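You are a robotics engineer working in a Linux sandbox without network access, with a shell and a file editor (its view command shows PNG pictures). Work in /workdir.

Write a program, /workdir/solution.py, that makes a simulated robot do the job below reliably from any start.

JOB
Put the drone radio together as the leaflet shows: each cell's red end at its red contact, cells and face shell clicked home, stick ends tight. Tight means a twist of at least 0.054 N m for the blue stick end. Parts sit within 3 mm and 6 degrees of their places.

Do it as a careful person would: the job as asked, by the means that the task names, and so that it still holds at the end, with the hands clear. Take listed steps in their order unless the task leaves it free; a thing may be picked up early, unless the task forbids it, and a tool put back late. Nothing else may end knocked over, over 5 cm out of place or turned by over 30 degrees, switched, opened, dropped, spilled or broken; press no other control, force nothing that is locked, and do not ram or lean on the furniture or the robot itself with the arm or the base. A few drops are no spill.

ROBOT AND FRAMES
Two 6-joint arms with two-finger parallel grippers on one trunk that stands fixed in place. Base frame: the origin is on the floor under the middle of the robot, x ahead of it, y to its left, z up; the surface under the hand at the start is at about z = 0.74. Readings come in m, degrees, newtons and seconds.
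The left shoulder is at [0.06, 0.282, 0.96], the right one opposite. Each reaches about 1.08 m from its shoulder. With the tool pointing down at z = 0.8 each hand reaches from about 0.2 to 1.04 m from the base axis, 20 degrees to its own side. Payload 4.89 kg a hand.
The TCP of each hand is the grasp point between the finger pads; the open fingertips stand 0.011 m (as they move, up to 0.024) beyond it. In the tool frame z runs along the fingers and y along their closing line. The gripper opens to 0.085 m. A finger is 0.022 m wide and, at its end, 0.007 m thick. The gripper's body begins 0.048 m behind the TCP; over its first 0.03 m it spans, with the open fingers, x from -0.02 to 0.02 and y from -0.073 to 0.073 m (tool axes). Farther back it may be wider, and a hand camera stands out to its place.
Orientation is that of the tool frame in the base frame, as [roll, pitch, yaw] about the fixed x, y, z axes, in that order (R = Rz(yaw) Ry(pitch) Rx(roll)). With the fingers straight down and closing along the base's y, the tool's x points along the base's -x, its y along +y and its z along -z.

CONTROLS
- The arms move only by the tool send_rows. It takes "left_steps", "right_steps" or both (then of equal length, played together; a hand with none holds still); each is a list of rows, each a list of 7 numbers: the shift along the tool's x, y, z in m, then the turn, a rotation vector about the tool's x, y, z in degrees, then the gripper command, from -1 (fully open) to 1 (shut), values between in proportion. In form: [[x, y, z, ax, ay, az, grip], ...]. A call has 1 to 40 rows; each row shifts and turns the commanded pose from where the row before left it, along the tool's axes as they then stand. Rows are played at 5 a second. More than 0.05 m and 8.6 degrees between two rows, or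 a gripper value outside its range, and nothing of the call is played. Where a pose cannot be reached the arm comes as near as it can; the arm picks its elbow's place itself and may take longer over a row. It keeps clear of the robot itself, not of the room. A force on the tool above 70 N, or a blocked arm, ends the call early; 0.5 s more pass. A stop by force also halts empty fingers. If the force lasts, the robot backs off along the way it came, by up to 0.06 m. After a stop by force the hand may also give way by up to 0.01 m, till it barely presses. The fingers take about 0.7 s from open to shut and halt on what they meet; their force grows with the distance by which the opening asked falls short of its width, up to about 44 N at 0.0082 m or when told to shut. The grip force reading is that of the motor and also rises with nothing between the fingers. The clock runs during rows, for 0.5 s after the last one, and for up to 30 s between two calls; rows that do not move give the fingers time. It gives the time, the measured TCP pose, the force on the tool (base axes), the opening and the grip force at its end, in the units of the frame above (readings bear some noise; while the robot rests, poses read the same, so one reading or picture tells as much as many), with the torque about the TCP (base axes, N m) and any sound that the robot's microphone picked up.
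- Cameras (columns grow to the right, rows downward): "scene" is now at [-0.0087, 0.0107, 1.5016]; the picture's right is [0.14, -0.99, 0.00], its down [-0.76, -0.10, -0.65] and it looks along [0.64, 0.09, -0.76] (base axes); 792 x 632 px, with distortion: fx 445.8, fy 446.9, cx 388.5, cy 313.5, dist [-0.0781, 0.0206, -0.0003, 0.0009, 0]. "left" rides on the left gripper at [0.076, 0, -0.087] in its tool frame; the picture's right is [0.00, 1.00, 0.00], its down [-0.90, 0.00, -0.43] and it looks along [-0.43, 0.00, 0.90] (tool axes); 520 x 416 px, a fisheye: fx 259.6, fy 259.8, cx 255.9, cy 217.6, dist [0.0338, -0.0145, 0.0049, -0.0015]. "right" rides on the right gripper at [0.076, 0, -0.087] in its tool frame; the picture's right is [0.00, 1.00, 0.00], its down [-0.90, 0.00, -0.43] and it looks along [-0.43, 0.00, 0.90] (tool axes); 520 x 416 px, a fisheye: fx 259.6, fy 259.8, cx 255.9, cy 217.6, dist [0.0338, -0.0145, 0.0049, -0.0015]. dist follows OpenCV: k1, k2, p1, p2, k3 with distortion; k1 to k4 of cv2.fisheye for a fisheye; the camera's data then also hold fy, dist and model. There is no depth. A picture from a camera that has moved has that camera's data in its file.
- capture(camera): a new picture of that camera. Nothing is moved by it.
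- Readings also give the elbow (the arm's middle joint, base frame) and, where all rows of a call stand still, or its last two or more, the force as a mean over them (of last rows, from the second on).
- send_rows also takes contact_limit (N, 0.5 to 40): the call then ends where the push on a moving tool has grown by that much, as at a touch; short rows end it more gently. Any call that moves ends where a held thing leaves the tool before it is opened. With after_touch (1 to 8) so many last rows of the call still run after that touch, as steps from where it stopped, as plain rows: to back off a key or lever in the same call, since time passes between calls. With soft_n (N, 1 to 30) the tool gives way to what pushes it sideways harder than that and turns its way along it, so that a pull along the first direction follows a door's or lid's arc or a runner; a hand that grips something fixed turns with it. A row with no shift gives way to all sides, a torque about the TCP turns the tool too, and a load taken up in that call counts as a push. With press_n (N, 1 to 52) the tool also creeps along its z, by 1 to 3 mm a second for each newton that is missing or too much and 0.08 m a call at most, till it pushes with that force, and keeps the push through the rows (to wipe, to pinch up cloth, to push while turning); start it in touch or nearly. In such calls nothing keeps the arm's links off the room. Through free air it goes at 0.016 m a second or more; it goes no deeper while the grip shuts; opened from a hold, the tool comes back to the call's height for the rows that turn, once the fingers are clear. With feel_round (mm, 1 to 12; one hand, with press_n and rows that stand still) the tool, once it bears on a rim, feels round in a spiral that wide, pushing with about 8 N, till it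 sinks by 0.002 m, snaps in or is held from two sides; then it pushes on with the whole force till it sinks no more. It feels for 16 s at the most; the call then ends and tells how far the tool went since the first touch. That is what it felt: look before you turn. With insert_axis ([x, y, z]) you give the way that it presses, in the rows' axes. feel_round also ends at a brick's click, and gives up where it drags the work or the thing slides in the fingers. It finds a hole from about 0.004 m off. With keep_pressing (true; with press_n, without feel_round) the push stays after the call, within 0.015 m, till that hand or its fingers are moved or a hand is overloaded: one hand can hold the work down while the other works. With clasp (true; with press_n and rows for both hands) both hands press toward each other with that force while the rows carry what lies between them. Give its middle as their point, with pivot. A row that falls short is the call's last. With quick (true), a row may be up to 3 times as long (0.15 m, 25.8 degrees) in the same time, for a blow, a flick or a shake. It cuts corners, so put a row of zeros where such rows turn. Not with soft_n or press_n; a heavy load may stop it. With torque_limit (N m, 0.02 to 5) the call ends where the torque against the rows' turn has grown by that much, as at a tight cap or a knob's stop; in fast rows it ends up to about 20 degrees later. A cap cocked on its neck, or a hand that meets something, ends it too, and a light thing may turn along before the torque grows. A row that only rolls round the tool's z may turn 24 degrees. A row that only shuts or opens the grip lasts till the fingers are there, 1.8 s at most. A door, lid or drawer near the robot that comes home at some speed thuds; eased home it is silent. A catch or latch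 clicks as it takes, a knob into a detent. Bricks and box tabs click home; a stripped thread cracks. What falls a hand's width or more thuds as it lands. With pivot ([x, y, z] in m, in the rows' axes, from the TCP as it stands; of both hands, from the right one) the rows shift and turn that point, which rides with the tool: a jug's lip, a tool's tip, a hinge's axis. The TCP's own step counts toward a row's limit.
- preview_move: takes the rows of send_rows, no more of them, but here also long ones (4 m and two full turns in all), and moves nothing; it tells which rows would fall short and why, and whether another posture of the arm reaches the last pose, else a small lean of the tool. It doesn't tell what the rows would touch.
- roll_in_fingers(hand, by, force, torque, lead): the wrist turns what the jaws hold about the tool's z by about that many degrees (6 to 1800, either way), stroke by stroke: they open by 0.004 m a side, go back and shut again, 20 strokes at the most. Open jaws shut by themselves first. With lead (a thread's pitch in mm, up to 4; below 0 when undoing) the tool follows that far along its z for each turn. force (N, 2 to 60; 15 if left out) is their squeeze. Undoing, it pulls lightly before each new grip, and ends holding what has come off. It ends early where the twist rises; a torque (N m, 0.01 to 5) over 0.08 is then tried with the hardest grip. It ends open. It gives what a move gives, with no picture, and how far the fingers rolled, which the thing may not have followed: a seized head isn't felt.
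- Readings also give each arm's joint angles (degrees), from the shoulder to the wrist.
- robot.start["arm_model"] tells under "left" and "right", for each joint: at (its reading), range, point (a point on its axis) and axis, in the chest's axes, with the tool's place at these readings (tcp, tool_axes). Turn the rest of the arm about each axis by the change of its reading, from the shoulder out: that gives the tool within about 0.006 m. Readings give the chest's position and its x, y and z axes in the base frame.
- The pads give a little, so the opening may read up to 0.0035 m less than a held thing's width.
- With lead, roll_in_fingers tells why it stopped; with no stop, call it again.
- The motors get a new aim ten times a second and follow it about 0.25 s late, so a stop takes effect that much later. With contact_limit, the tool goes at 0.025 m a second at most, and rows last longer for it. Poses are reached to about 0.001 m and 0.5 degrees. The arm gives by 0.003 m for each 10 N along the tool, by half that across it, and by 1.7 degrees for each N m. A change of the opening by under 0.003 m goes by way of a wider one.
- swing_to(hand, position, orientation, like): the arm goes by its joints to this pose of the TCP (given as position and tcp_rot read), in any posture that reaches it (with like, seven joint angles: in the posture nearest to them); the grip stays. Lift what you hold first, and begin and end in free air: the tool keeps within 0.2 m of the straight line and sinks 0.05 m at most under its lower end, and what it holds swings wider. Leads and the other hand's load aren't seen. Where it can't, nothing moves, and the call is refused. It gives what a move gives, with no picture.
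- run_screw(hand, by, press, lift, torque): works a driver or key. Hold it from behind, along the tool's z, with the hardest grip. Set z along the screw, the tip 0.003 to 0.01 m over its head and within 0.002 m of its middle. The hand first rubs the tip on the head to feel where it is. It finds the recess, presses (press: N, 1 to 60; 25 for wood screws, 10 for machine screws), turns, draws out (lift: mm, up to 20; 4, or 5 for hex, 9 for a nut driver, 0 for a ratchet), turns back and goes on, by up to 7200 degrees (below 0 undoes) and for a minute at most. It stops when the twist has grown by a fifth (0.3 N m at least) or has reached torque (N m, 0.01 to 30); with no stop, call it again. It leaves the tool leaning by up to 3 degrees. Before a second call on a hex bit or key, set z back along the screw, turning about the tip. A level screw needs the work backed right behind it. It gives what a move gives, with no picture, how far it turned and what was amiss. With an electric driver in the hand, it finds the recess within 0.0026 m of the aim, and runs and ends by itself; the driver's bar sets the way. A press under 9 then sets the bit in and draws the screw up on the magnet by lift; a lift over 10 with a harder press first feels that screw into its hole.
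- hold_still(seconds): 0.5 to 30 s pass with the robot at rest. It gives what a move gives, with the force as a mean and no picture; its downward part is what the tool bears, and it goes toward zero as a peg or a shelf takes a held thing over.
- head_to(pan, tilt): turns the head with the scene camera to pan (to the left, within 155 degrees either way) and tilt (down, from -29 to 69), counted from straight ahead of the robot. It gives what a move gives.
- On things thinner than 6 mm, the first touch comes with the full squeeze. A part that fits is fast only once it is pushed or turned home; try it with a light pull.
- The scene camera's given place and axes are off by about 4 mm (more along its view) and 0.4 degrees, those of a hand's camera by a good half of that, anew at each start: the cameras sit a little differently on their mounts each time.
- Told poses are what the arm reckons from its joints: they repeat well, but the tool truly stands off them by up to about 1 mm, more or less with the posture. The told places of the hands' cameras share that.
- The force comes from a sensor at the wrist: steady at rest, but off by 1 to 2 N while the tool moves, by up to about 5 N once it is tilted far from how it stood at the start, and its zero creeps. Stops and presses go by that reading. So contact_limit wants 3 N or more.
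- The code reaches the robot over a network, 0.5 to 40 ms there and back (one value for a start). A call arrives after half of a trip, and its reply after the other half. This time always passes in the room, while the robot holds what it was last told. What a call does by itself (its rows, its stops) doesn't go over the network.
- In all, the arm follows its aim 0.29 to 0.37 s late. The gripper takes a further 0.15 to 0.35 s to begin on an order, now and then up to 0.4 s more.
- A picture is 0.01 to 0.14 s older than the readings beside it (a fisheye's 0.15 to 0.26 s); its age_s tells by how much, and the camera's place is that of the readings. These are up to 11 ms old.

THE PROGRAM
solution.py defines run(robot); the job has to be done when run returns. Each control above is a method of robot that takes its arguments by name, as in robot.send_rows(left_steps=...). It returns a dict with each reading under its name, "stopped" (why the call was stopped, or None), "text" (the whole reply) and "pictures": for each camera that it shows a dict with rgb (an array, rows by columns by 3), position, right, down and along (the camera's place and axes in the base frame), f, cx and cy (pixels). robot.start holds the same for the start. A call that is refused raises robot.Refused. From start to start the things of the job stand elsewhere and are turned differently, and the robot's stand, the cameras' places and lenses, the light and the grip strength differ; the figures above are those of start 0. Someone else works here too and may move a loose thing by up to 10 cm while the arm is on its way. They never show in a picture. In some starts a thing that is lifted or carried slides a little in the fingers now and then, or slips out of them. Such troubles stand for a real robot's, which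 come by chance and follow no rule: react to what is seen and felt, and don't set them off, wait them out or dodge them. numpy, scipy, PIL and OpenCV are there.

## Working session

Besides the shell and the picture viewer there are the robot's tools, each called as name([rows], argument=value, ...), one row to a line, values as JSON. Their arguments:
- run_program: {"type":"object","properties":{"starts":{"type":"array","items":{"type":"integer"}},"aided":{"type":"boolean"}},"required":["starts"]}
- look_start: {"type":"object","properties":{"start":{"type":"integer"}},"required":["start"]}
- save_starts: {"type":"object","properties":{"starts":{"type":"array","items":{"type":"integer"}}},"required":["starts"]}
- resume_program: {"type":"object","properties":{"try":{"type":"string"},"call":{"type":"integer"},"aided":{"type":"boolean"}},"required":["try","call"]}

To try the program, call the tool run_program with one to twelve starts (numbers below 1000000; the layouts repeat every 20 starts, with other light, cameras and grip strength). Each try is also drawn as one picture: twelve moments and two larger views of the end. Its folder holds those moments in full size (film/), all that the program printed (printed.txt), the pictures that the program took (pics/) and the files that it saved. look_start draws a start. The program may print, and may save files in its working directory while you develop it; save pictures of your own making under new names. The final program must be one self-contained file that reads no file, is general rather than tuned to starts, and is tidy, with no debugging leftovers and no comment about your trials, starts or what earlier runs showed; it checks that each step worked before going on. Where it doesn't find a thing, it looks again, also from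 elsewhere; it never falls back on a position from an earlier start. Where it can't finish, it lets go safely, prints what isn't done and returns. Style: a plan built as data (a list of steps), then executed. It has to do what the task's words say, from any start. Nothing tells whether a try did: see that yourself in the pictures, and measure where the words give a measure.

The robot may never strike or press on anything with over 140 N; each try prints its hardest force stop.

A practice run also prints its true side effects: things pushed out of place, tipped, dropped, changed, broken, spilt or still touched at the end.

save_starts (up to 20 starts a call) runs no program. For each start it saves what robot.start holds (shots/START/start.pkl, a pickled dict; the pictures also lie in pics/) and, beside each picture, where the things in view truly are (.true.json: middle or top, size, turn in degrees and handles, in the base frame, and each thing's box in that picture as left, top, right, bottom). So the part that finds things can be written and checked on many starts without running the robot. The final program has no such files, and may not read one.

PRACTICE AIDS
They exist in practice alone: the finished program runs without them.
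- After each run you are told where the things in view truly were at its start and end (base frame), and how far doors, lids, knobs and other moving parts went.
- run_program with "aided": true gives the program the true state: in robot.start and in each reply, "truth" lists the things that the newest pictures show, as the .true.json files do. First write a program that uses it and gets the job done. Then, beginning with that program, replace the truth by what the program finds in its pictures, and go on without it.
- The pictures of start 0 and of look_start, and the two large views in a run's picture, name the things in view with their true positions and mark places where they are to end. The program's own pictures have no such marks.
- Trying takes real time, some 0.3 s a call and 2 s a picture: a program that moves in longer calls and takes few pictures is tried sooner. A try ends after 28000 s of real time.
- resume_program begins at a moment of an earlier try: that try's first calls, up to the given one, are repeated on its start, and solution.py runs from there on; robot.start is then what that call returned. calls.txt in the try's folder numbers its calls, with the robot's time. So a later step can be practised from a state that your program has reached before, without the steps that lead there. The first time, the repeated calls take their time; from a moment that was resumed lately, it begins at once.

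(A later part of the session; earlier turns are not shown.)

View /workdir/v/a.png

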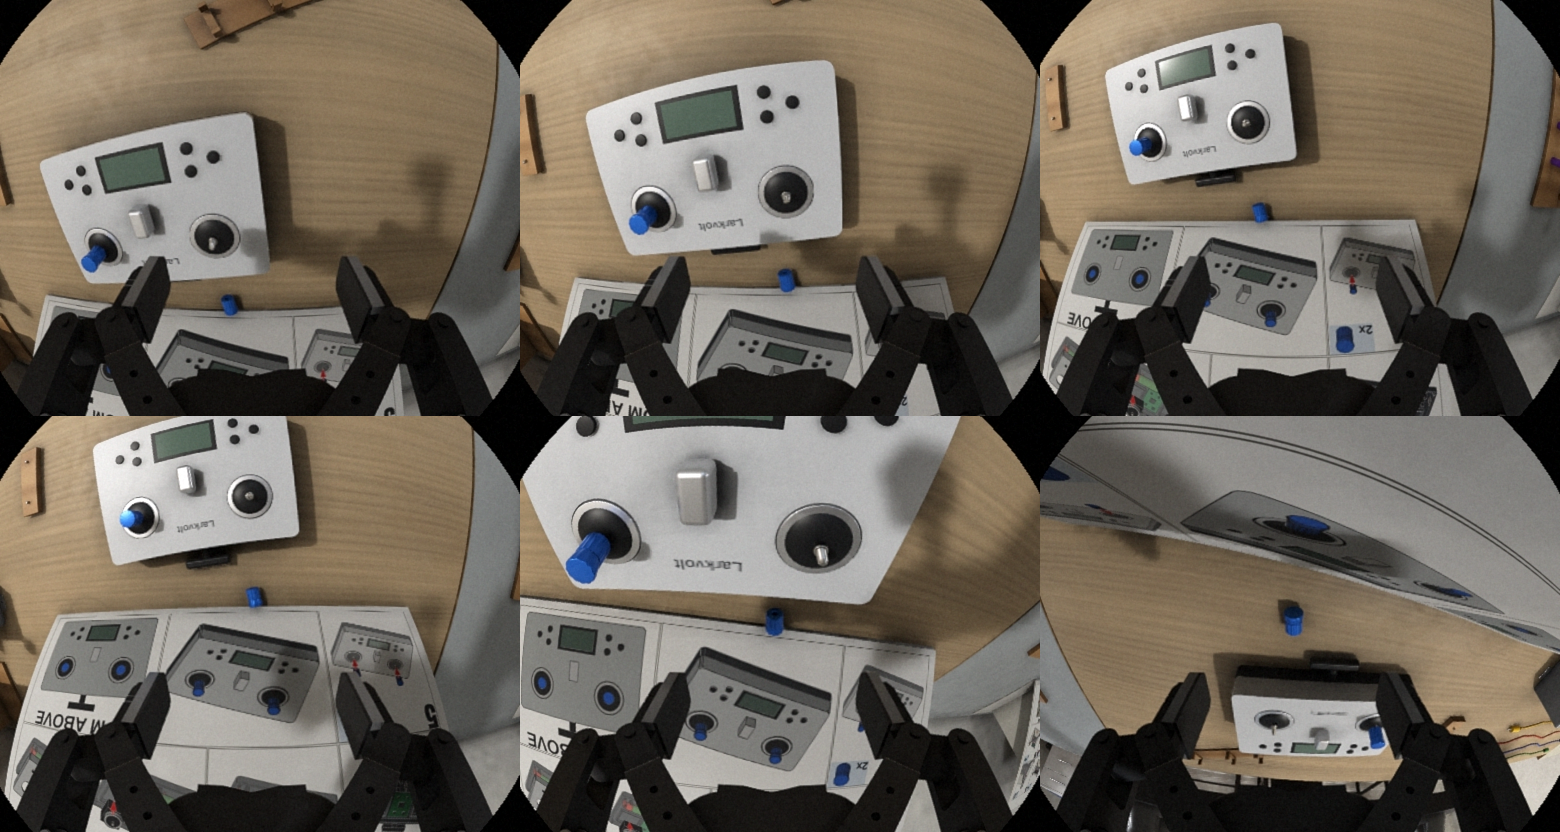

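```bash
cd /workdir; ls; wc -l src/*; cat build.sh; cat rs.sh
```

```text
ba.py
base.py
build.sh
cal0.py
cases1.pkl
cases2.pkl
cases3.pkl
cr.py
ds.py
dv.py
ed.py
fs.py
gj.py
hs.py
lg.py
lib.py
m0.npy
mkcases.py
pics
plug.pkl
rs.sh
runs
shape.py
shots
so.sh
solution.py
src
st.py
start0
t_find.py
t_search.py
tab.py
tend.py
tfall.py
tr.sh
tsurv.py
v
vz.py
x_inject.py
x_pocket.py
x_radio.py
xs.py
   91 src/a_geom.py
  219 src/b_models.py
  340 src/c_vision.py
  226 src/d_kinds.py
  174 src/e_hand.py
  253 src/f_bench.py
  417 src/g_job.py
   81 src/z_dev.py
 1801 total
#!/bin/bash
cd /workdir; cat src/[a-y]_*.py > lib.py
[ "$1" = dev ] && cat lib.py src/z_dev.py $2 > solution.py
[ "$1" = final ] && cp lib.py solution.py
exit 0
#!/bin/bash
# rs.sh RUN : short story of each start
for d in /workdir/runs/$1*; do echo "== $(basename $d)"; grep '!!!\|real time\|Error' $d/out.txt | sed 's/   !!! //; s/mount the //; s/tighten the/T/; s/ out of the fingers//; s/\] \[.*/]/; s/, /,/g' | cut -c1-${2:-75} | uniq -c | sed 's/^ *1 //; s/^ *//' | tr '\n' '|'; echo; done
```

```bash
cd /workdir; cat src/g_*.py | head -520
```

```text
# ---------------------------------------------------------------------------------------------
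# The job
# ---------------------------------------------------------------------------------------------

ATTEMPTS = 20
TOUCH = 4               # N
SNUG = 0.05             # N m
TIGHT = 0.054           # N m
THREAD_PITCH = 0.7      # mm
THREAD_LENGTH = 2.5 * MM
ROLLING_GAP = 26 * MM
PEG_HEIGHT = 6 * MM
BEARINGS = (0, 45, 22, -22)

Grasp = namedtuple('Grasp', 'tool width opening slack')


def fingertips(grasp):
    tip = fingertip_depth(grasp.opening)
    return apply(grasp.tool, [[0, side * grasp.opening / 2, tip] for side in (1, -1)])


def sweep(grasp):
    """Points that the fingertips pass as they come down and close."""
    across = np.linspace(grasp.width / 2 + 2 * MM, grasp.opening / 2 + 7 * MM, 5)
    along, tip = np.linspace(-11, 11, 5) * MM, fingertip_depth(grasp.opening)
    return apply(grasp.tool, list(itertools.product(along, [*across, *-across], [tip])))


def floor_for(part):
    """What the fingertips must stay above. A stick end on its block may stand beside a peg."""
    kind, pose = part
    foot = pose[2, 3] + kind.model.lowest(pose[:3, :3])
    on_block = kind is ENDS and abs(pose[2, 2]) > 0.95 and foot > TABLE + 4 * MM
    return foot + PEG_HEIGHT if on_block else TABLE


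def awkwardness(tool):
    """The price of turning the hand's camera away from the robot."""
    return (heading_of(tool) / 90) ** 2


def is_near(pose, seat, across, upward, degrees):
    return (apart(pose, seat) < across and pose[2, 3] - seat[2, 3] < upward
            and angle_between(pose[:3, 2], seat[:3, 2]) < degrees)


class Job(Bench):
    """Carries out the steps of the plan."""

    def __init__(self, robot):
        super().__init__(robot)
        self.refused = robot.Refused
        self.blocked = []   # pairs of places at which the fingertips have failed to take a part
        self.attempt = 0    # how many attempts at the present step have failed

    def next_of(self, steps):
        """The next step. Of twin seats the farther is filled first, to keep the way clear."""
        kind, action = steps[0].kind, steps[0].action
        twins = [step for step in steps[:2] if step.kind is kind and step.action is action]
        poses = [part.pose for part in self.loose if part.kind is kind]
        ways = [sum(apart(self.radio @ step.seat, pose) for pose in poses) for step in twins]
        return twins[np.argmax(ways)]

    def carry_out(self, step):
        """Attempts a step until it has worked. Tells whether it has."""
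        for self.attempt in range(ATTEMPTS):
            try:
                self.free_hands()
                step.action(self, step)
                return True
            except (Setback, self.refused) as setback:
                print(f'{title(step)}: {setback}')
        return False

    def free_hands(self):
        """Leaves both hands empty, open and above the work."""
        for hand in self.hands:
            if hand.held:
                self.set_down(hand)
            if hand.lost:
                self.dropped, hand.lost = self.note(*hand.lost), None
            if hand.grip > -1:
                self.let_go(hand)

    def let_go(self, hand):
        """Opens the fingers a little, draws them back and opens them fully."""
        if hand.pinching:
            hand.open(hand.gap + 8 * MM)
        clear = hand.aim @ frame(-UP * 0.03)
        hand.move(clear, at_height(clear, max(clear[2, 3], LOOK_HEIGHT)))
        hand.open(OPEN)

    def release(self, hand):
        """Lets go of the held part, which counts as loose until it is seen in its seat."""
        self.note(hand.held.kind, hand.pose @ hand.held.pose)
        self.let_go(hand)

    # Taking a part

    def squared(self, part):
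        """A gimbal's black case does not show in the radio, so its bearing has to be guessed.

        It is first taken to be square with its pocket, and otherwise as the fingers fail there.
        """
        kind, pose = part
        in_radio = clearance(self.radio_bodies(), at_height(pose, TABLE)[None, :3, 3])[0] < 8 * MM
        if kind is not GIMBALS or pose[2, 2] < 0.7 or not in_radio:
            return part
        failures = sum(apart(frame(tips.mean(0)), pose) < 0.03 for tips in self.blocked)
        side = self.radio[:3, :3] @ turn('z', BEARINGS[failures % len(BEARINGS)])[:, 0]
        return self.note(kind, pose @ frame(rotation=turn('z', bearing(side @ pose[:3, :3]))))

    def choose_grasp(self, hand, part, seat):
        """The best way to take a part, given the room around it and the way it is to be mounted."""
        kind, pose = part
        others = [body for body in self.bodies(besides=part) if apart(body.pose, pose) < 0.3]
        far_back = ramp(pose[0, 3] - self.radio[0, 3], -0.1, 0.05)
        lowest, best = np.inf, None
        for price, tool in sorted(pinches(part), key=lambda pair: pair[0]):
            price += far_back * max(0, -tool[0, 2]) * 20 + (0.2 + far_back) * awkwardness(tool)
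            if price > lowest or not all(map(hand.reaches, (tool, shifted(tool, UP * 0.08)))):
                continue
            held = Part(kind, inverse(tool) @ pose)
            price += awkwardness(setting(held, seat)) if self.suits(hand, held, seat) else 5
            width = width_of(held)
            tips = apply(tool, gripper_points(width))[:, 2].min()
            lift = max(0, floor_for(part) + 1.5 * MM - tips)
            slack = max(0, kind.slack - lift)
            for rise, play in itertools.product((0, 0.5, 1), (kind.play, 5 * MM)):
                total = price + 4 * rise + 2 * (play < kind.play)
                if total < lowest:
                    raised = shifted(tool, UP * lift) @ frame(-UP * rise * slack)
                    grasp = Grasp(raised, width, width + play, (1 - rise) * slack)
                    total += self.crowding(grasp, others)
                    if total < lowest:
                        lowest, best = total, grasp
        if best is None:
            raise Setback(f'the {kind.name} cannot be taken as it lies')
        return best

    def crowding(self, grasp, others):
        """The price of a grasp's coming near to other things, or to one that has failed."""
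        points = apply(grasp.tool, gripper_points(grasp.opening))
        room = clearance(others, points[points[:, 2] < CARRY_HEIGHT]).min()
        tips = fingertips(grasp)
        gaps = [min(np.linalg.norm(tips - pair[::order], axis=1).max() for order in (1, -1))
                for pair in self.blocked]
        return (30 * ramp(room, 2 * MM, -2 * MM) + 15 * ramp(np.array(gaps), 12 * MM, 2 * MM).sum()
                + 20 * min(self.attempt, 3) * np.sqrt(self.obstructed(sweep(grasp)).mean()))

    def suits(self, hand, held, seat):
        """Whether a part can be mounted as it is held."""
        tool = setting(held, seat)
        fingers = apply(tool, gripper_points(width_of(held) + 6 * MM))
        return (hand.reaches(tool) and np.linalg.norm(lean_of(tool)) < 15
                and clearance(self.radio_bodies(), fingers[fingers[:, 2] < CARRY_HEIGHT]).min() > 0)

    def pick(self, hand, part, seat):
        """Takes a part. The grasp counts as blocked until it has worked."""
        kind, grasp = part.kind, self.choose_grasp(hand, part, seat)
        self.blocked.append(fingertips(grasp))
        view = self.look_from(hand, grasp.tool @ frame(-UP * 0.065))
        others = self.bodies(besides=part)
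        rating, pose = rate(kind, part.pose, [view], others, (2, 2, 0.1, 0.1, 0.1, 2))
        if rating < 0.6 * kind.rating:
            pose = part.pose
            if overlap(kind, pose, [view], others) < 0.35:
                raise Setback(f'the {kind.name} has been moved')
        tool = pose @ inverse(part.pose) @ grasp.tool
        hand.open(grasp.opening)
        hand.move(tool @ frame(-UP * 0.05))
        if not hand.feel(tool, TOUCH, step=5 * MM):
            if np.linalg.norm((tool - hand.pose)[:3, 3]) > grasp.slack + MM:
                raise Setback('the fingers met something')
            hand.move(hand.aim @ frame(-UP * 1.5 * MM))
        hand.shut()
        if not -4 * MM < hand.gap - grasp.width < 2 * MM:
            raise Setback(f'the fingers missed the {kind.name}')
        self.blocked.pop()
        in_tool = inverse(hand.pose) @ pose
        hand.held = Part(kind, shifted(in_tool, [0, -apply(in_tool, UP * kind.pinch)[1], 0]))
        self.forget(part)

    def weigh_up(self, hand, view):
        """Measures how the held part sits in the fingers, where it may have slid."""
        kind, in_tool = hand.held
        pinch = frame(apply(in_tool, UP * kind.pinch))
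        best, pose = 0, None
        for down, across, tilt in itertools.product((0, 4, 8), (0, 5, -5), (0, 10, -10)):
            slide = frame(np.array([across, 0, down]) * MM, turn('y', tilt))
            guess = hand.pose @ pinch @ slide @ inverse(pinch) @ in_tool
            rating, found = rate(kind, guess, [view], self.bodies(), IN_FINGERS, hand.pose[:3, :3])
            if rating > best:
                best, pose = rating, found
            if best > 1.2 * kind.rating:
                break
        if best < 0.7 * kind.rating:
            raise Setback(f'the {kind.name} has slid out of true')
        hand.held = Part(kind, inverse(hand.pose) @ pose)
        return Body(kind.model, pose)

    # Setting a part down

    def set_down(self, hand):
        """Puts the held part on bare table, the right way up as far as the hand can lean."""
        for tool in self.landings(hand):
            self.go(hand, shifted(tool, UP * 0.025), CARRY_HEIGHT + 0.015)
            hand.feel(shifted(tool, -UP * 8 * MM), TOUCH)
            if hand.pose[2, 3] < tool[2, 3] + 8 * MM:
                break
        self.release(hand)

    def landings(self, hand):
        """Poses of the tool at which the held part can be set down, best first."""
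        kind, in_tool = hand.held
        lean = righting(hand.held)[0]
        points = np.r_[apply(in_tool, kind.model.lattice()), gripper_points(hand.gap + kind.play)]
        places = MAP[::3, ::3].reshape(-1, 3)
        places = places[places[:, 0] < self.radio[0, 3] + 0.02]
        room = self.free_room()
        rated = []
        for heading in (-120, -90, -60, 60, 90) if abs(lean) > 20 else (-90, -45, 0, 45, 90):
            rotation = tool_rotation(heading) @ turn('y', lean)
            offsets = points @ rotation.T
            rise = -offsets[:, 2].min()
            low = offsets[offsets[:, 2] + rise < 0.045, :2]
            low = np.unique(np.round(low / MAP_STEP), axis=0) * MAP_STEP
            merit = np.minimum(room(places[:, None, :2] + low).min(1), 0.03)
            merit += np.minimum(room(places[:, :2]), 0.06) / 2
            merit -= 0.03 * np.linalg.norm(places - hand.aim[:3, 3], axis=1)
            rated += [(merit[i], frame(places[i] + UP * rise, rotation))
                      for i in np.argsort(-merit)[:300]]
        tools = []
        for _, tool in best_first(rated):
            stretch = hand.posture(tool_at(tool[:3, 3], LOOK_HEIGHT)).stretch
            handy = hand.reaches(tool) and 0.3 < stretch < 0.68
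            if handy and len(tools) < 3 and all(apart(tool, other) > 0.06 for other in tools):
                tools.append(tool)
        return tools

    # The steps

    def mount(self, step):
        """Takes a part and puts it in its place. One that is nearly there is first pushed on."""
        if self.attempt and self.mapped and self.is_seated(step, self.hand_for(self.radio)):
            return
        if not any(part.kind is step.kind for part in self.loose):
            self.survey()
        parts = [part for part in self.loose if part.kind is step.kind]
        if not parts:
            raise Setback(f'no loose {step.kind.name} is in sight')
        part = min(parts, key=lambda part: apart(part.pose, self.radio @ step.seat))
        hand = self.hand_for(part.pose)
        self.calibrate(hand)
        part, seat = self.squared(self.sight(hand, part)), self.radio @ step.seat
        self.pick(hand, part, seat)
        if not (step.clicks and self.attempt % 3 and is_near(part.pose, seat, 6 * MM, 8 * MM, 10)):
            self.bring(hand, step)
        self.insert(hand, step)
        if not self.is_seated(step, hand):
            raise Setback('it is not home')

    def bring(self, hand, step):
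        """Carries the held part to just above its seat, measuring both on the way down."""
        tool, radio = self.setting_for(hand, step), self.radio
        hides_radio = step.kind is FACE
        if hides_radio:
            tool = shifted(tool, -np.copysign(0.14, tool[0, 1]) * tool[:3, 1])
        over = self.carrying_height(hand, tool)
        view = self.look_from(hand, at_height(tool, over + hand.overhang()), over)
        self.take_stock(hand, view, radio_shows=True)
        if hides_radio and apart(radio, self.radio) < 2 * MM:
            self.radio = radio
        tool = shifted(self.setting_for(hand, step), UP * step.lead_in)
        view = self.look_from(hand, tool, self.carrying_height(hand, tool))
        self.take_stock(hand, view, radio_shows=not hides_radio)
        hand.held = Part(step.kind, shifted(hand.held.pose, [-step.kind.loom, 0, 0]))

    def setting_for(self, hand, step):
        if not self.suits(hand, hand.held, self.radio @ step.seat):
            raise Setback(f'the {step.kind.name} has to be taken afresh')
        return setting(hand.held, self.radio @ step.seat)

    def take_stock(self, hand, view, radio_shows):
        held = self.weigh_up(hand, view)
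        if radio_shows and not self.measure_radio([view], self.mounted, [held]):
            raise Setback('the radio has been moved')

    def insert(self, hand, step):
        """Pushes the held part home, feeling for the way in if it bears on a rim."""
        tool = self.setting_for(hand, step)
        hand.sounds = ''
        hand.move(at_height(tool, min(hand.aim[2, 3], tool[2, 3] + step.lead_in - 2 * MM)))
        hand.feel(shifted(tool, -UP * 8 * MM), step.push)
        for search in ({}, {'feel_round': 3}):
            if hand.pose[2, 3] - tool[2, 3] > 2.5 * MM and 'snap' not in hand.sounds:
                hand.send([STILL] * 5, press_n=max(step.push, 8), **search)
        if step.clicks and 'snap' not in hand.sounds:
            hand.feel(shifted(hand.aim, -UP * 12 * MM), 1.6 * step.push)
        self.release(hand)

    def is_seated(self, step, hand):
        """Looks at the radio and tells whether the part of a step is in its place."""
        kind = step.kind
        before = {name: part for name, part in self.mounted.items() if name != step.name}
        after = {**before, step.name: (kind.model, step.seat)}
        views = self.find_radio(hand, [after, before], step.seat)
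        self.mounted = before
        if not views:
            return False
        seat = self.radio @ step.seat
        rating, pose = rate(kind, seat, views, self.radio_bodies(), (3, 3, 5, 4, 4, 4))
        if rating < kind.rating:
            return False
        part = self.note(kind, pose)
        if is_near(pose, seat, 2.8 * MM, step.leeway, 6):
            self.forget(part)
            self.mounted = after
        return self.mounted is after

    def tighten(self, step):
        """Screws a stick end down and proves the twist that it bears."""
        if self.attempt:
            self.mount(step)
        kind, seat = step.kind, self.radio @ step.seat
        home = replace(step, seat=shifted(step.seat, -UP * THREAD_LENGTH), leeway=1.8 * MM)
        grip = apply(seat, UP * (kind.pinch - kind.depth + fingertip_depth(0) - THREAD_LENGTH))
        hand, tool = self.hand_for(seat), tool_at(grip, grip[2])
        self.go(hand, shifted(tool, UP * 0.03))
        hand.open(ROLLING_GAP)
        for _ in range(6):
            if not hand.feel(tool, TOUCH, step=5 * MM):
                raise Setback('the fingers met something')
            reply = hand.call('roll_in_fingers', resync=True, hand=hand.side, by=720,
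                              lead=THREAD_PITCH, force=15, torque=SNUG)
            hand.open(ROLLING_GAP)
            hand.move(shifted(tool, UP * 2 * MM))
            if 'twist' in reply['text'] and self.bears_twist(hand, tool):
                self.let_go(hand)
                if not self.is_seated(home, hand):
                    raise Setback('it is stiff but not down')
                return
        raise Setback('it does not come tight')

    def bears_twist(self, hand, tool):
        """Turns a stick end on in small steps, with the hardest grip. Tells whether it is tight.

        It stops when the torque is well above what is asked for; a weak grip slips sooner.
        """
        hand.move(shifted(tool, UP * MM))
        zero, twists = np.mean([hand.twist(2.5) for _ in range(8)]), [0, 0]
        hand.shut()
        hand.feel(shifted(hand.aim, -UP * 3 * MM), TOUCH)
        while len(twists) < 15 and np.mean(twists[-3:]) < 1.4 * TIGHT:
            twists.append(hand.twist(2.5) - zero)
        hand.open(ROLLING_GAP)
        return len(twists) < 15 or np.mean(twists[-10:]) >= TIGHT


# ---------------------------------------------------------------------------------------------
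# The plan
# ---------------------------------------------------------------------------------------------

@dataclass(eq=False)
class Step:
    """What is to be done with a part. Right and left are those of someone who holds the radio."""
    action: callable
    name: str
    seat: np.ndarray    # the part's place in the back shell
    kind: Kind
    leeway: float       # by how much it may seem to stand above that place
    lead_in: float      # the height over it at which the part is still clear of everything
    push: float         # N, to put it there
    clicks: bool = False


def seat_at(x, y, z, rotation=np.eye(3)):
    """A pose in the back shell, in millimetres."""
    return frame(np.array([x, y, z]) * MM, rotation)


IN_BAY = dict(kind=CELLS, leeway=2 * MM, lead_in=18 * MM, push=12, clicks=True)
IN_POCKET = dict(kind=GIMBALS, leeway=3 * MM, lead_in=14 * MM, push=8)
ON_SHELL = dict(kind=FACE, leeway=1.5 * MM, lead_in=24 * MM, push=12, clicks=True)
ON_STICK = dict(kind=ENDS, leeway=3.5 * MM, lead_in=11 * MM, push=5)
RED_END_RIGHT = turn('y', 90)

PLAN = [
    Step(Job.mount, 'right cell', seat_at(40, -31, 17, RED_END_RIGHT), **IN_BAY),
    Step(Job.mount, 'left cell', seat_at(-40, -31, 17, RED_END_RIGHT), **IN_BAY),
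    Step(Job.mount, 'right gimbal', seat_at(48, 22, 4.5), **IN_POCKET),
    Step(Job.mount, 'left gimbal', seat_at(-48, 22, 4.5), **IN_POCKET),
    Step(Job.mount, 'face shell', seat_at(0, 0, 14.2), **ON_SHELL),
    Step(Job.mount, 'right stick end', seat_at(48, 22, 43.5), **ON_STICK),
    Step(Job.tighten, 'right stick end', seat_at(48, 22, 43.5), **ON_STICK),
    Step(Job.mount, 'left stick end', seat_at(-48, 22, 43.5), **ON_STICK),
    Step(Job.tighten, 'left stick end', seat_at(-48, 22, 43.5), **ON_STICK),
]


def title(step):
    return f'{step.action.__name__} the {step.name}'


def run(robot):
    job = Job(robot)
    undone = list(PLAN)
    while undone and job.carry_out(step := job.next_of(undone)):
        undone.remove(step)
    try:
        job.free_hands()
        for hand in job.hands:
            job.park(hand)
    except (Setback, robot.Refused) as setback:
        print(f'The hands could not be drawn clear: {setback}')
    print('Not done: ' + ', '.join(map(title, undone)) if undone else 'The radio is together.')
```

```bash
cd /workdir; cat src/f_*.py
```

```text
# ---------------------------------------------------------------------------------------------
# The bench
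# ---------------------------------------------------------------------------------------------

PARKING = {'left': (0.35, 0.52, 1.08), 'right': (0.35, -0.52, 1.08)}
SURVEY = [(0.50, 0.38), (0.64, 0.38), (0.64, 0.18), (0.50, 0.18),
          (0.50, -0.02), (0.64, -0.02), (0.64, -0.20), (0.50, -0.20)]
SURVEY_SHIFTS = [(0, 0), (0.05, 0.08), (-0.09, -0.07), (0.04, -0.09)]
SURVEY_HEIGHT = TABLE + 0.26
LOOK_HEIGHT = TABLE + 0.105
CARRY_HEIGHT = TABLE + 0.066
LOW_HEIGHT = TABLE + 0.035
ASIDE = np.array([-0.035, 0.035, 0.0])
NEARBY = 0.13
MAP_STEP = 4 * MM
MAP = np.mgrid[WORK_AREA[0][0]:WORK_AREA[1][0]:MAP_STEP, WORK_AREA[0][1]:WORK_AREA[1][1]:MAP_STEP,
               TABLE:TABLE + 1][..., 0].transpose(1, 2, 0)


def tool_at(xy, z, heading=0):
    return frame([xy[0], xy[1], z], tool_rotation(heading))


def around(xy, reach):
    return np.subtract(xy[:2], reach), np.add(xy[:2], reach)


class Bench:
    """The hands, and what they have seen: the radio, the parts in it and the loose ones."""

    def __init__(self, robot):
        self.hands = [Hand(robot, side) for side in SHOULDERS]
        self.radio = None
        self.mounted = {BACK.name: (BACK_SHELL, np.eye(4))}
        self.loose = []
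        self.dropped = None  # the loose part that is only known by where it left the fingers
        self.missed = []     # parts that a close look did not find where they were thought to be
        self.bare = None     # which points of the MAP are table with only loose parts on it
        self.close_views = []
        self.shifts = itertools.cycle(SURVEY_SHIFTS)

    @property
    def mapped(self):
        return self.bare is not None

    def radio_bodies(self):
        return [Body(model, self.radio @ place) for model, place in self.mounted.values()]

    def bodies(self, besides=None):
        return self.radio_bodies() + [body_of(part) for part in self.loose if part is not besides]

    def forget(self, part):
        self.loose = [other for other in self.loose if other is not part]

    def note(self, kind, pose):
        """Notes a loose part, in place of any of its kind that was thought to be there."""
        for other in self.loose:
            gap = np.linalg.norm((middle_of(*other) - middle_of(kind, pose))[:2])
            if other.kind is kind and gap < (NEARBY if other is self.dropped else 12 * MM):
                self.forget(other)
        self.loose.append(Part(kind, pose))
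        return self.loose[-1]

    def hand_for(self, pose):
        for hand in self.hands:
            if hand.reaches(tool_at(pose[:3, 3], LOOK_HEIGHT + 0.07)):
                return hand
        raise Setback('it is out of reach')

    def park(self, hand):
        goal = tool_at(PARKING[hand.side], PARKING[hand.side][2])
        if apart(hand.aim, goal) > 0.02:
            clear = at_height(hand.aim, max(hand.aim[2, 3], LOOK_HEIGHT + 0.04))
            hand.move(clear, goal, step=0.04)

    def go(self, hand, goal, over=CARRY_HEIGHT):
        """Takes a hand to a pose, over all that lies on the table and in front of the leaflet."""
        for other in self.hands:
            if other is not hand:
                self.park(other)
        frontier = 1.0 if self.radio is None else self.radio[0, 3] + 0.07
        hand.travel(goal, over + hand.overhang(), frontier)

    def carrying_height(self, hand, goal):
        """The height at which a part clears all on its way. Low is best, in case it should fall."""
        points = np.concatenate([apply(pose, model.lattice(3)) for model, pose in self.bodies()])
        tall = points[points[:, 2] > LOW_HEIGHT - 5 * MM, None, :2]
        way = np.linspace(hand.aim[:2, 3], goal[:2, 3], 16)
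        load = apply(hand.held.pose, hand.held.kind.model.lattice(2))
        berth = np.linalg.norm(load[:, :2], axis=1).max() + 0.03
        return LOW_HEIGHT if np.all(np.linalg.norm(tall - way, axis=-1) > berth) else CARRY_HEIGHT

    def look_from(self, hand, goal, over=CARRY_HEIGHT):
        self.go(hand, goal, over)
        return hand.look()

    def look_twice(self, hand, xy, height=LOOK_HEIGHT):
        """Two close views of a place."""
        above = tool_at(xy, height)
        return [self.look_from(hand, pose) for pose in (shifted(above, ASIDE), above)]

    def survey(self):
        """Looks the whole table over, each time from other places, for the radio and the parts."""
        hand, shift = self.hands[0], next(self.shifts)
        stations = [tool_at(np.add(xy, shift), SURVEY_HEIGHT) for xy in SURVEY]
        views = [self.look_from(hand, pose) for pose in stations if hand.reaches(pose)]
        if not self.spot_radio(views, WORK_AREA, [self.mounted]) and self.radio is None:
            raise Setback('the radio is not in sight')
        self.calibrate(hand)
        self.loose = []
        for kind, count in ((FACE, 1), (GIMBALS, 2), (CELLS, 2), (ENDS, 2)):
            count -= sum(model is kind.model for model, _ in self.mounted.values())
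            for pose in self.likeliest(kind, count, views) if count else []:
                self.note(kind, pose)
        self.map_table(views)

    def likeliest(self, kind, count, views):
        """Where so many parts of a kind seem to be. Places searched in vain come last."""
        found, known = [], self.bodies()
        searched = [part.pose for part in self.missed if part.kind is kind]
        for fallen in (False, True):
            found += sightings(kind, views, WORK_AREA, known, fallen, most=10)
            ranked = best_first((rating - sum(apart(pose, old) < 0.03 for old in searched), pose)
                                for rating, pose in unexplained(kind, found, known)
                                if rating > 0.65 * kind.rating)
            if sum(merit > 0 for merit, _ in ranked) >= count:
                break
        return [pose for _, pose in ranked[:count]]

    def map_table(self, views):
        points = MAP.reshape(-1, 3)
        bare = sum(view.sees(points) * (view.shows_table(points) - 0.65) for view in views) > 0
        bare |= clearance([body_of(part) for part in self.loose], points) < 14 * MM
        self.bare = cv2.medianBlur(bare.reshape(MAP.shape[:2]).astype(np.uint8), 3)

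    def free_room(self):
        """A function that tells how far places are from anything that is not bare table."""
        taken = clearance(self.bodies(), MAP.reshape(-1, 3) + UP * 8 * MM) < 8 * MM
        bare = np.pad(self.bare & ~taken.reshape(self.bare.shape), 1)
        room = cv2.distanceTransform(bare, cv2.DIST_L2, 3) * MAP_STEP

        def room_at(places):
            cells = np.round((places - WORK_AREA[0]) / MAP_STEP).astype(int) + 1
            return room[tuple(np.moveaxis(np.clip(cells, 0, np.array(room.shape) - 1), -1, 0))]
        return room_at

    def obstructed(self, points):
        """At which points the close views show neither table nor any part, but something else."""
        corners = np.array([[[x, y, 0]] for x in (-MM, MM) for y in (-MM, MM)])
        points = (points + corners).reshape(-1, 3)
        free, strange = False, False
        for view in self.close_views:
            eye, seen, table = view.pose[:3, 3], view.sees(points), view.shows_table(points)
            free |= seen & table
            strange |= seen & ~table & (cast(self.bodies(), eye, unit(points - eye))[2] < 0)
        return (strange & ~free).reshape(4, -1).all(axis=0)

    def spot_radio(self, views, area, builds):
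        """Searches an area for the radio, in any of the given builds. Tells whether it is there."""
        fits = []
        for parts in builds:
            kind, rise = (FACE, parts[FACE.name][1][2, 3]) if FACE.name in parts else (BACK, 0)
            spots = [(score, pose, view) for view in views
                     for score, pose in spot(kind, view, area, floor=TABLE + rise)[:2]]
            fits += [fit(parts.values(), at_height(pose, TABLE), [view], ON_TABLE)
                     for _, pose, view in best_first(spots)[:6]]
        return self.adopt(max(fits, key=lambda result: result.quality, default=Fit(None)))

    def measure_radio(self, views, parts, others=()):
        """Brings the radio's pose up to date. Tells whether it is still about where it was."""
        return self.adopt(fit(parts.values(), self.radio, views, ON_TABLE, others))

    def adopt(self, result):
        good = result.quality > 0.45
        if good:
            self.radio = result.pose
        return good

    def find_radio(self, hand, builds, seat):
        """Two close views of a seat in which the radio has been measured; none if it is lost."""
        self.calibrate(hand)
        for _ in range(2):
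            place = self.radio[:3, 3]
            views = self.look_twice(hand, (self.radio @ seat)[:3, 3])
            if any(self.measure_radio(views, parts) for parts in builds):
                return views
            views += self.look_twice(hand, place - [0.04, 0, 0], SURVEY_HEIGHT - 0.04)
            if not self.spot_radio(views, around(place, NEARBY), builds):
                break
        return []

    def calibrate(self, hand):
        """Learns from views of the radio how a hand's camera sits on its mount."""
        if hand.calibrated:
            return
        above = self.radio[:3, 3]
        if hand.camera.hue is None:
            self.look_from(hand, tool_at(above - [0.12, 0.15, 0], SURVEY_HEIGHT))
        stations = [tool_at(above + ASIDE, LOOK_HEIGHT + 0.03)]
        stations += [tool_at(above, LOOK_HEIGHT + 0.01, heading) for heading in (-80, 80, 0)]
        views = [self.look_from(hand, pose) for pose in stations]
        self.spot_radio(views[-1:], around(above, NEARBY), [self.mounted])
        result = fit(self.mounted.values(), self.radio, views, ON_TABLE, calibrate=hand.camera,
                     reaches=(9, 9, 7, 5, 4, 3, 2, 2, 2))
        if result.quality < 0.68:
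            hand.camera.correction = np.zeros(6)
            raise Setback('the views of the radio do not agree')
        self.radio, hand.calibrated = result.pose, True

    def look_along(self, hand, pose):
        """A view of one end of a lying stick end, from as low as what stands around it allows."""
        middle, heading = middle_of(ENDS, pose), bearing(pose[:3, 2] * np.copysign(1, pose[0, 2]))
        for lean, back in ((-30, 0), (-15, 0.03), (0, 0.06)):
            rotation = tool_rotation(heading) @ turn('y', lean)
            tool = frame(middle, rotation) @ frame([back, 0, -0.095])
            sight = np.linspace((tool @ CAMERA_MOUNT)[:3, 3], middle, 40)[:-3]
            if hand.reaches(tool) and clearance(self.bodies(), sight).min() > 6 * MM:
                break
        return self.look_from(hand, tool)

    def way_round(self, hand, pose, views):
        """Tells the ends of a stick end apart."""
        if abs(pose[2, 2]) > 0.95:
            rotation = turn('x', 0 if pose[2, 2] > 0 else 180)
            pose, freedom = centred(STICK_END, rotation, middle_of(ENDS, pose)), ENDS.freedom
        else:
            views, freedom = views + [self.look_along(hand, pose)], ANYHOW
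        pose = rate(ENDS, pose, views, self.bodies(), freedom)[1]
        return rate(ENDS, hole_first(pose, views), views, self.bodies(), freedom)[1]

    def sight(self, hand, part):
        """Finds and measures a loose part from close by, also if it was moved or has fallen."""
        self.forget(part)
        kind, xy, known = part.kind, middle_of(*part), self.bodies()
        for height in (LOOK_HEIGHT, LOOK_HEIGHT + 0.06):
            views = self.close_views = self.look_twice(hand, xy, height)
            found = sightings(kind, views, around(xy, NEARBY), known)
            if not found or found[0][0] < 1.35 * kind.rating:
                found += sightings(kind, views, around(xy, NEARBY), known, fallen=True)
                below = resting(kind.model, part.pose[:3, :3], xy)
                guesses = [part.pose, *guesses_after_fall(kind, below, views[::-1], known)]
                found += [rate(kind, guess, views, known, ANYHOW, fallen=True) for guess in guesses]
            rating, pose = (unexplained(kind, found, known) or [(0, part.pose)])[0]
            close = np.linalg.norm((middle_of(kind, pose) - xy)[:2]) < 0.03
            if rating > kind.rating and (close or height > LOOK_HEIGHT):
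                return self.note(kind, self.way_round(hand, pose, views) if kind is ENDS else pose)
            if rating > 0.6 * kind.rating:
                xy = middle_of(kind, pose)
        self.loose = [other for other in self.loose if other.kind is not kind]
        self.missed.append(part)
        raise Setback(f'the {kind.name} is not where it was')
```

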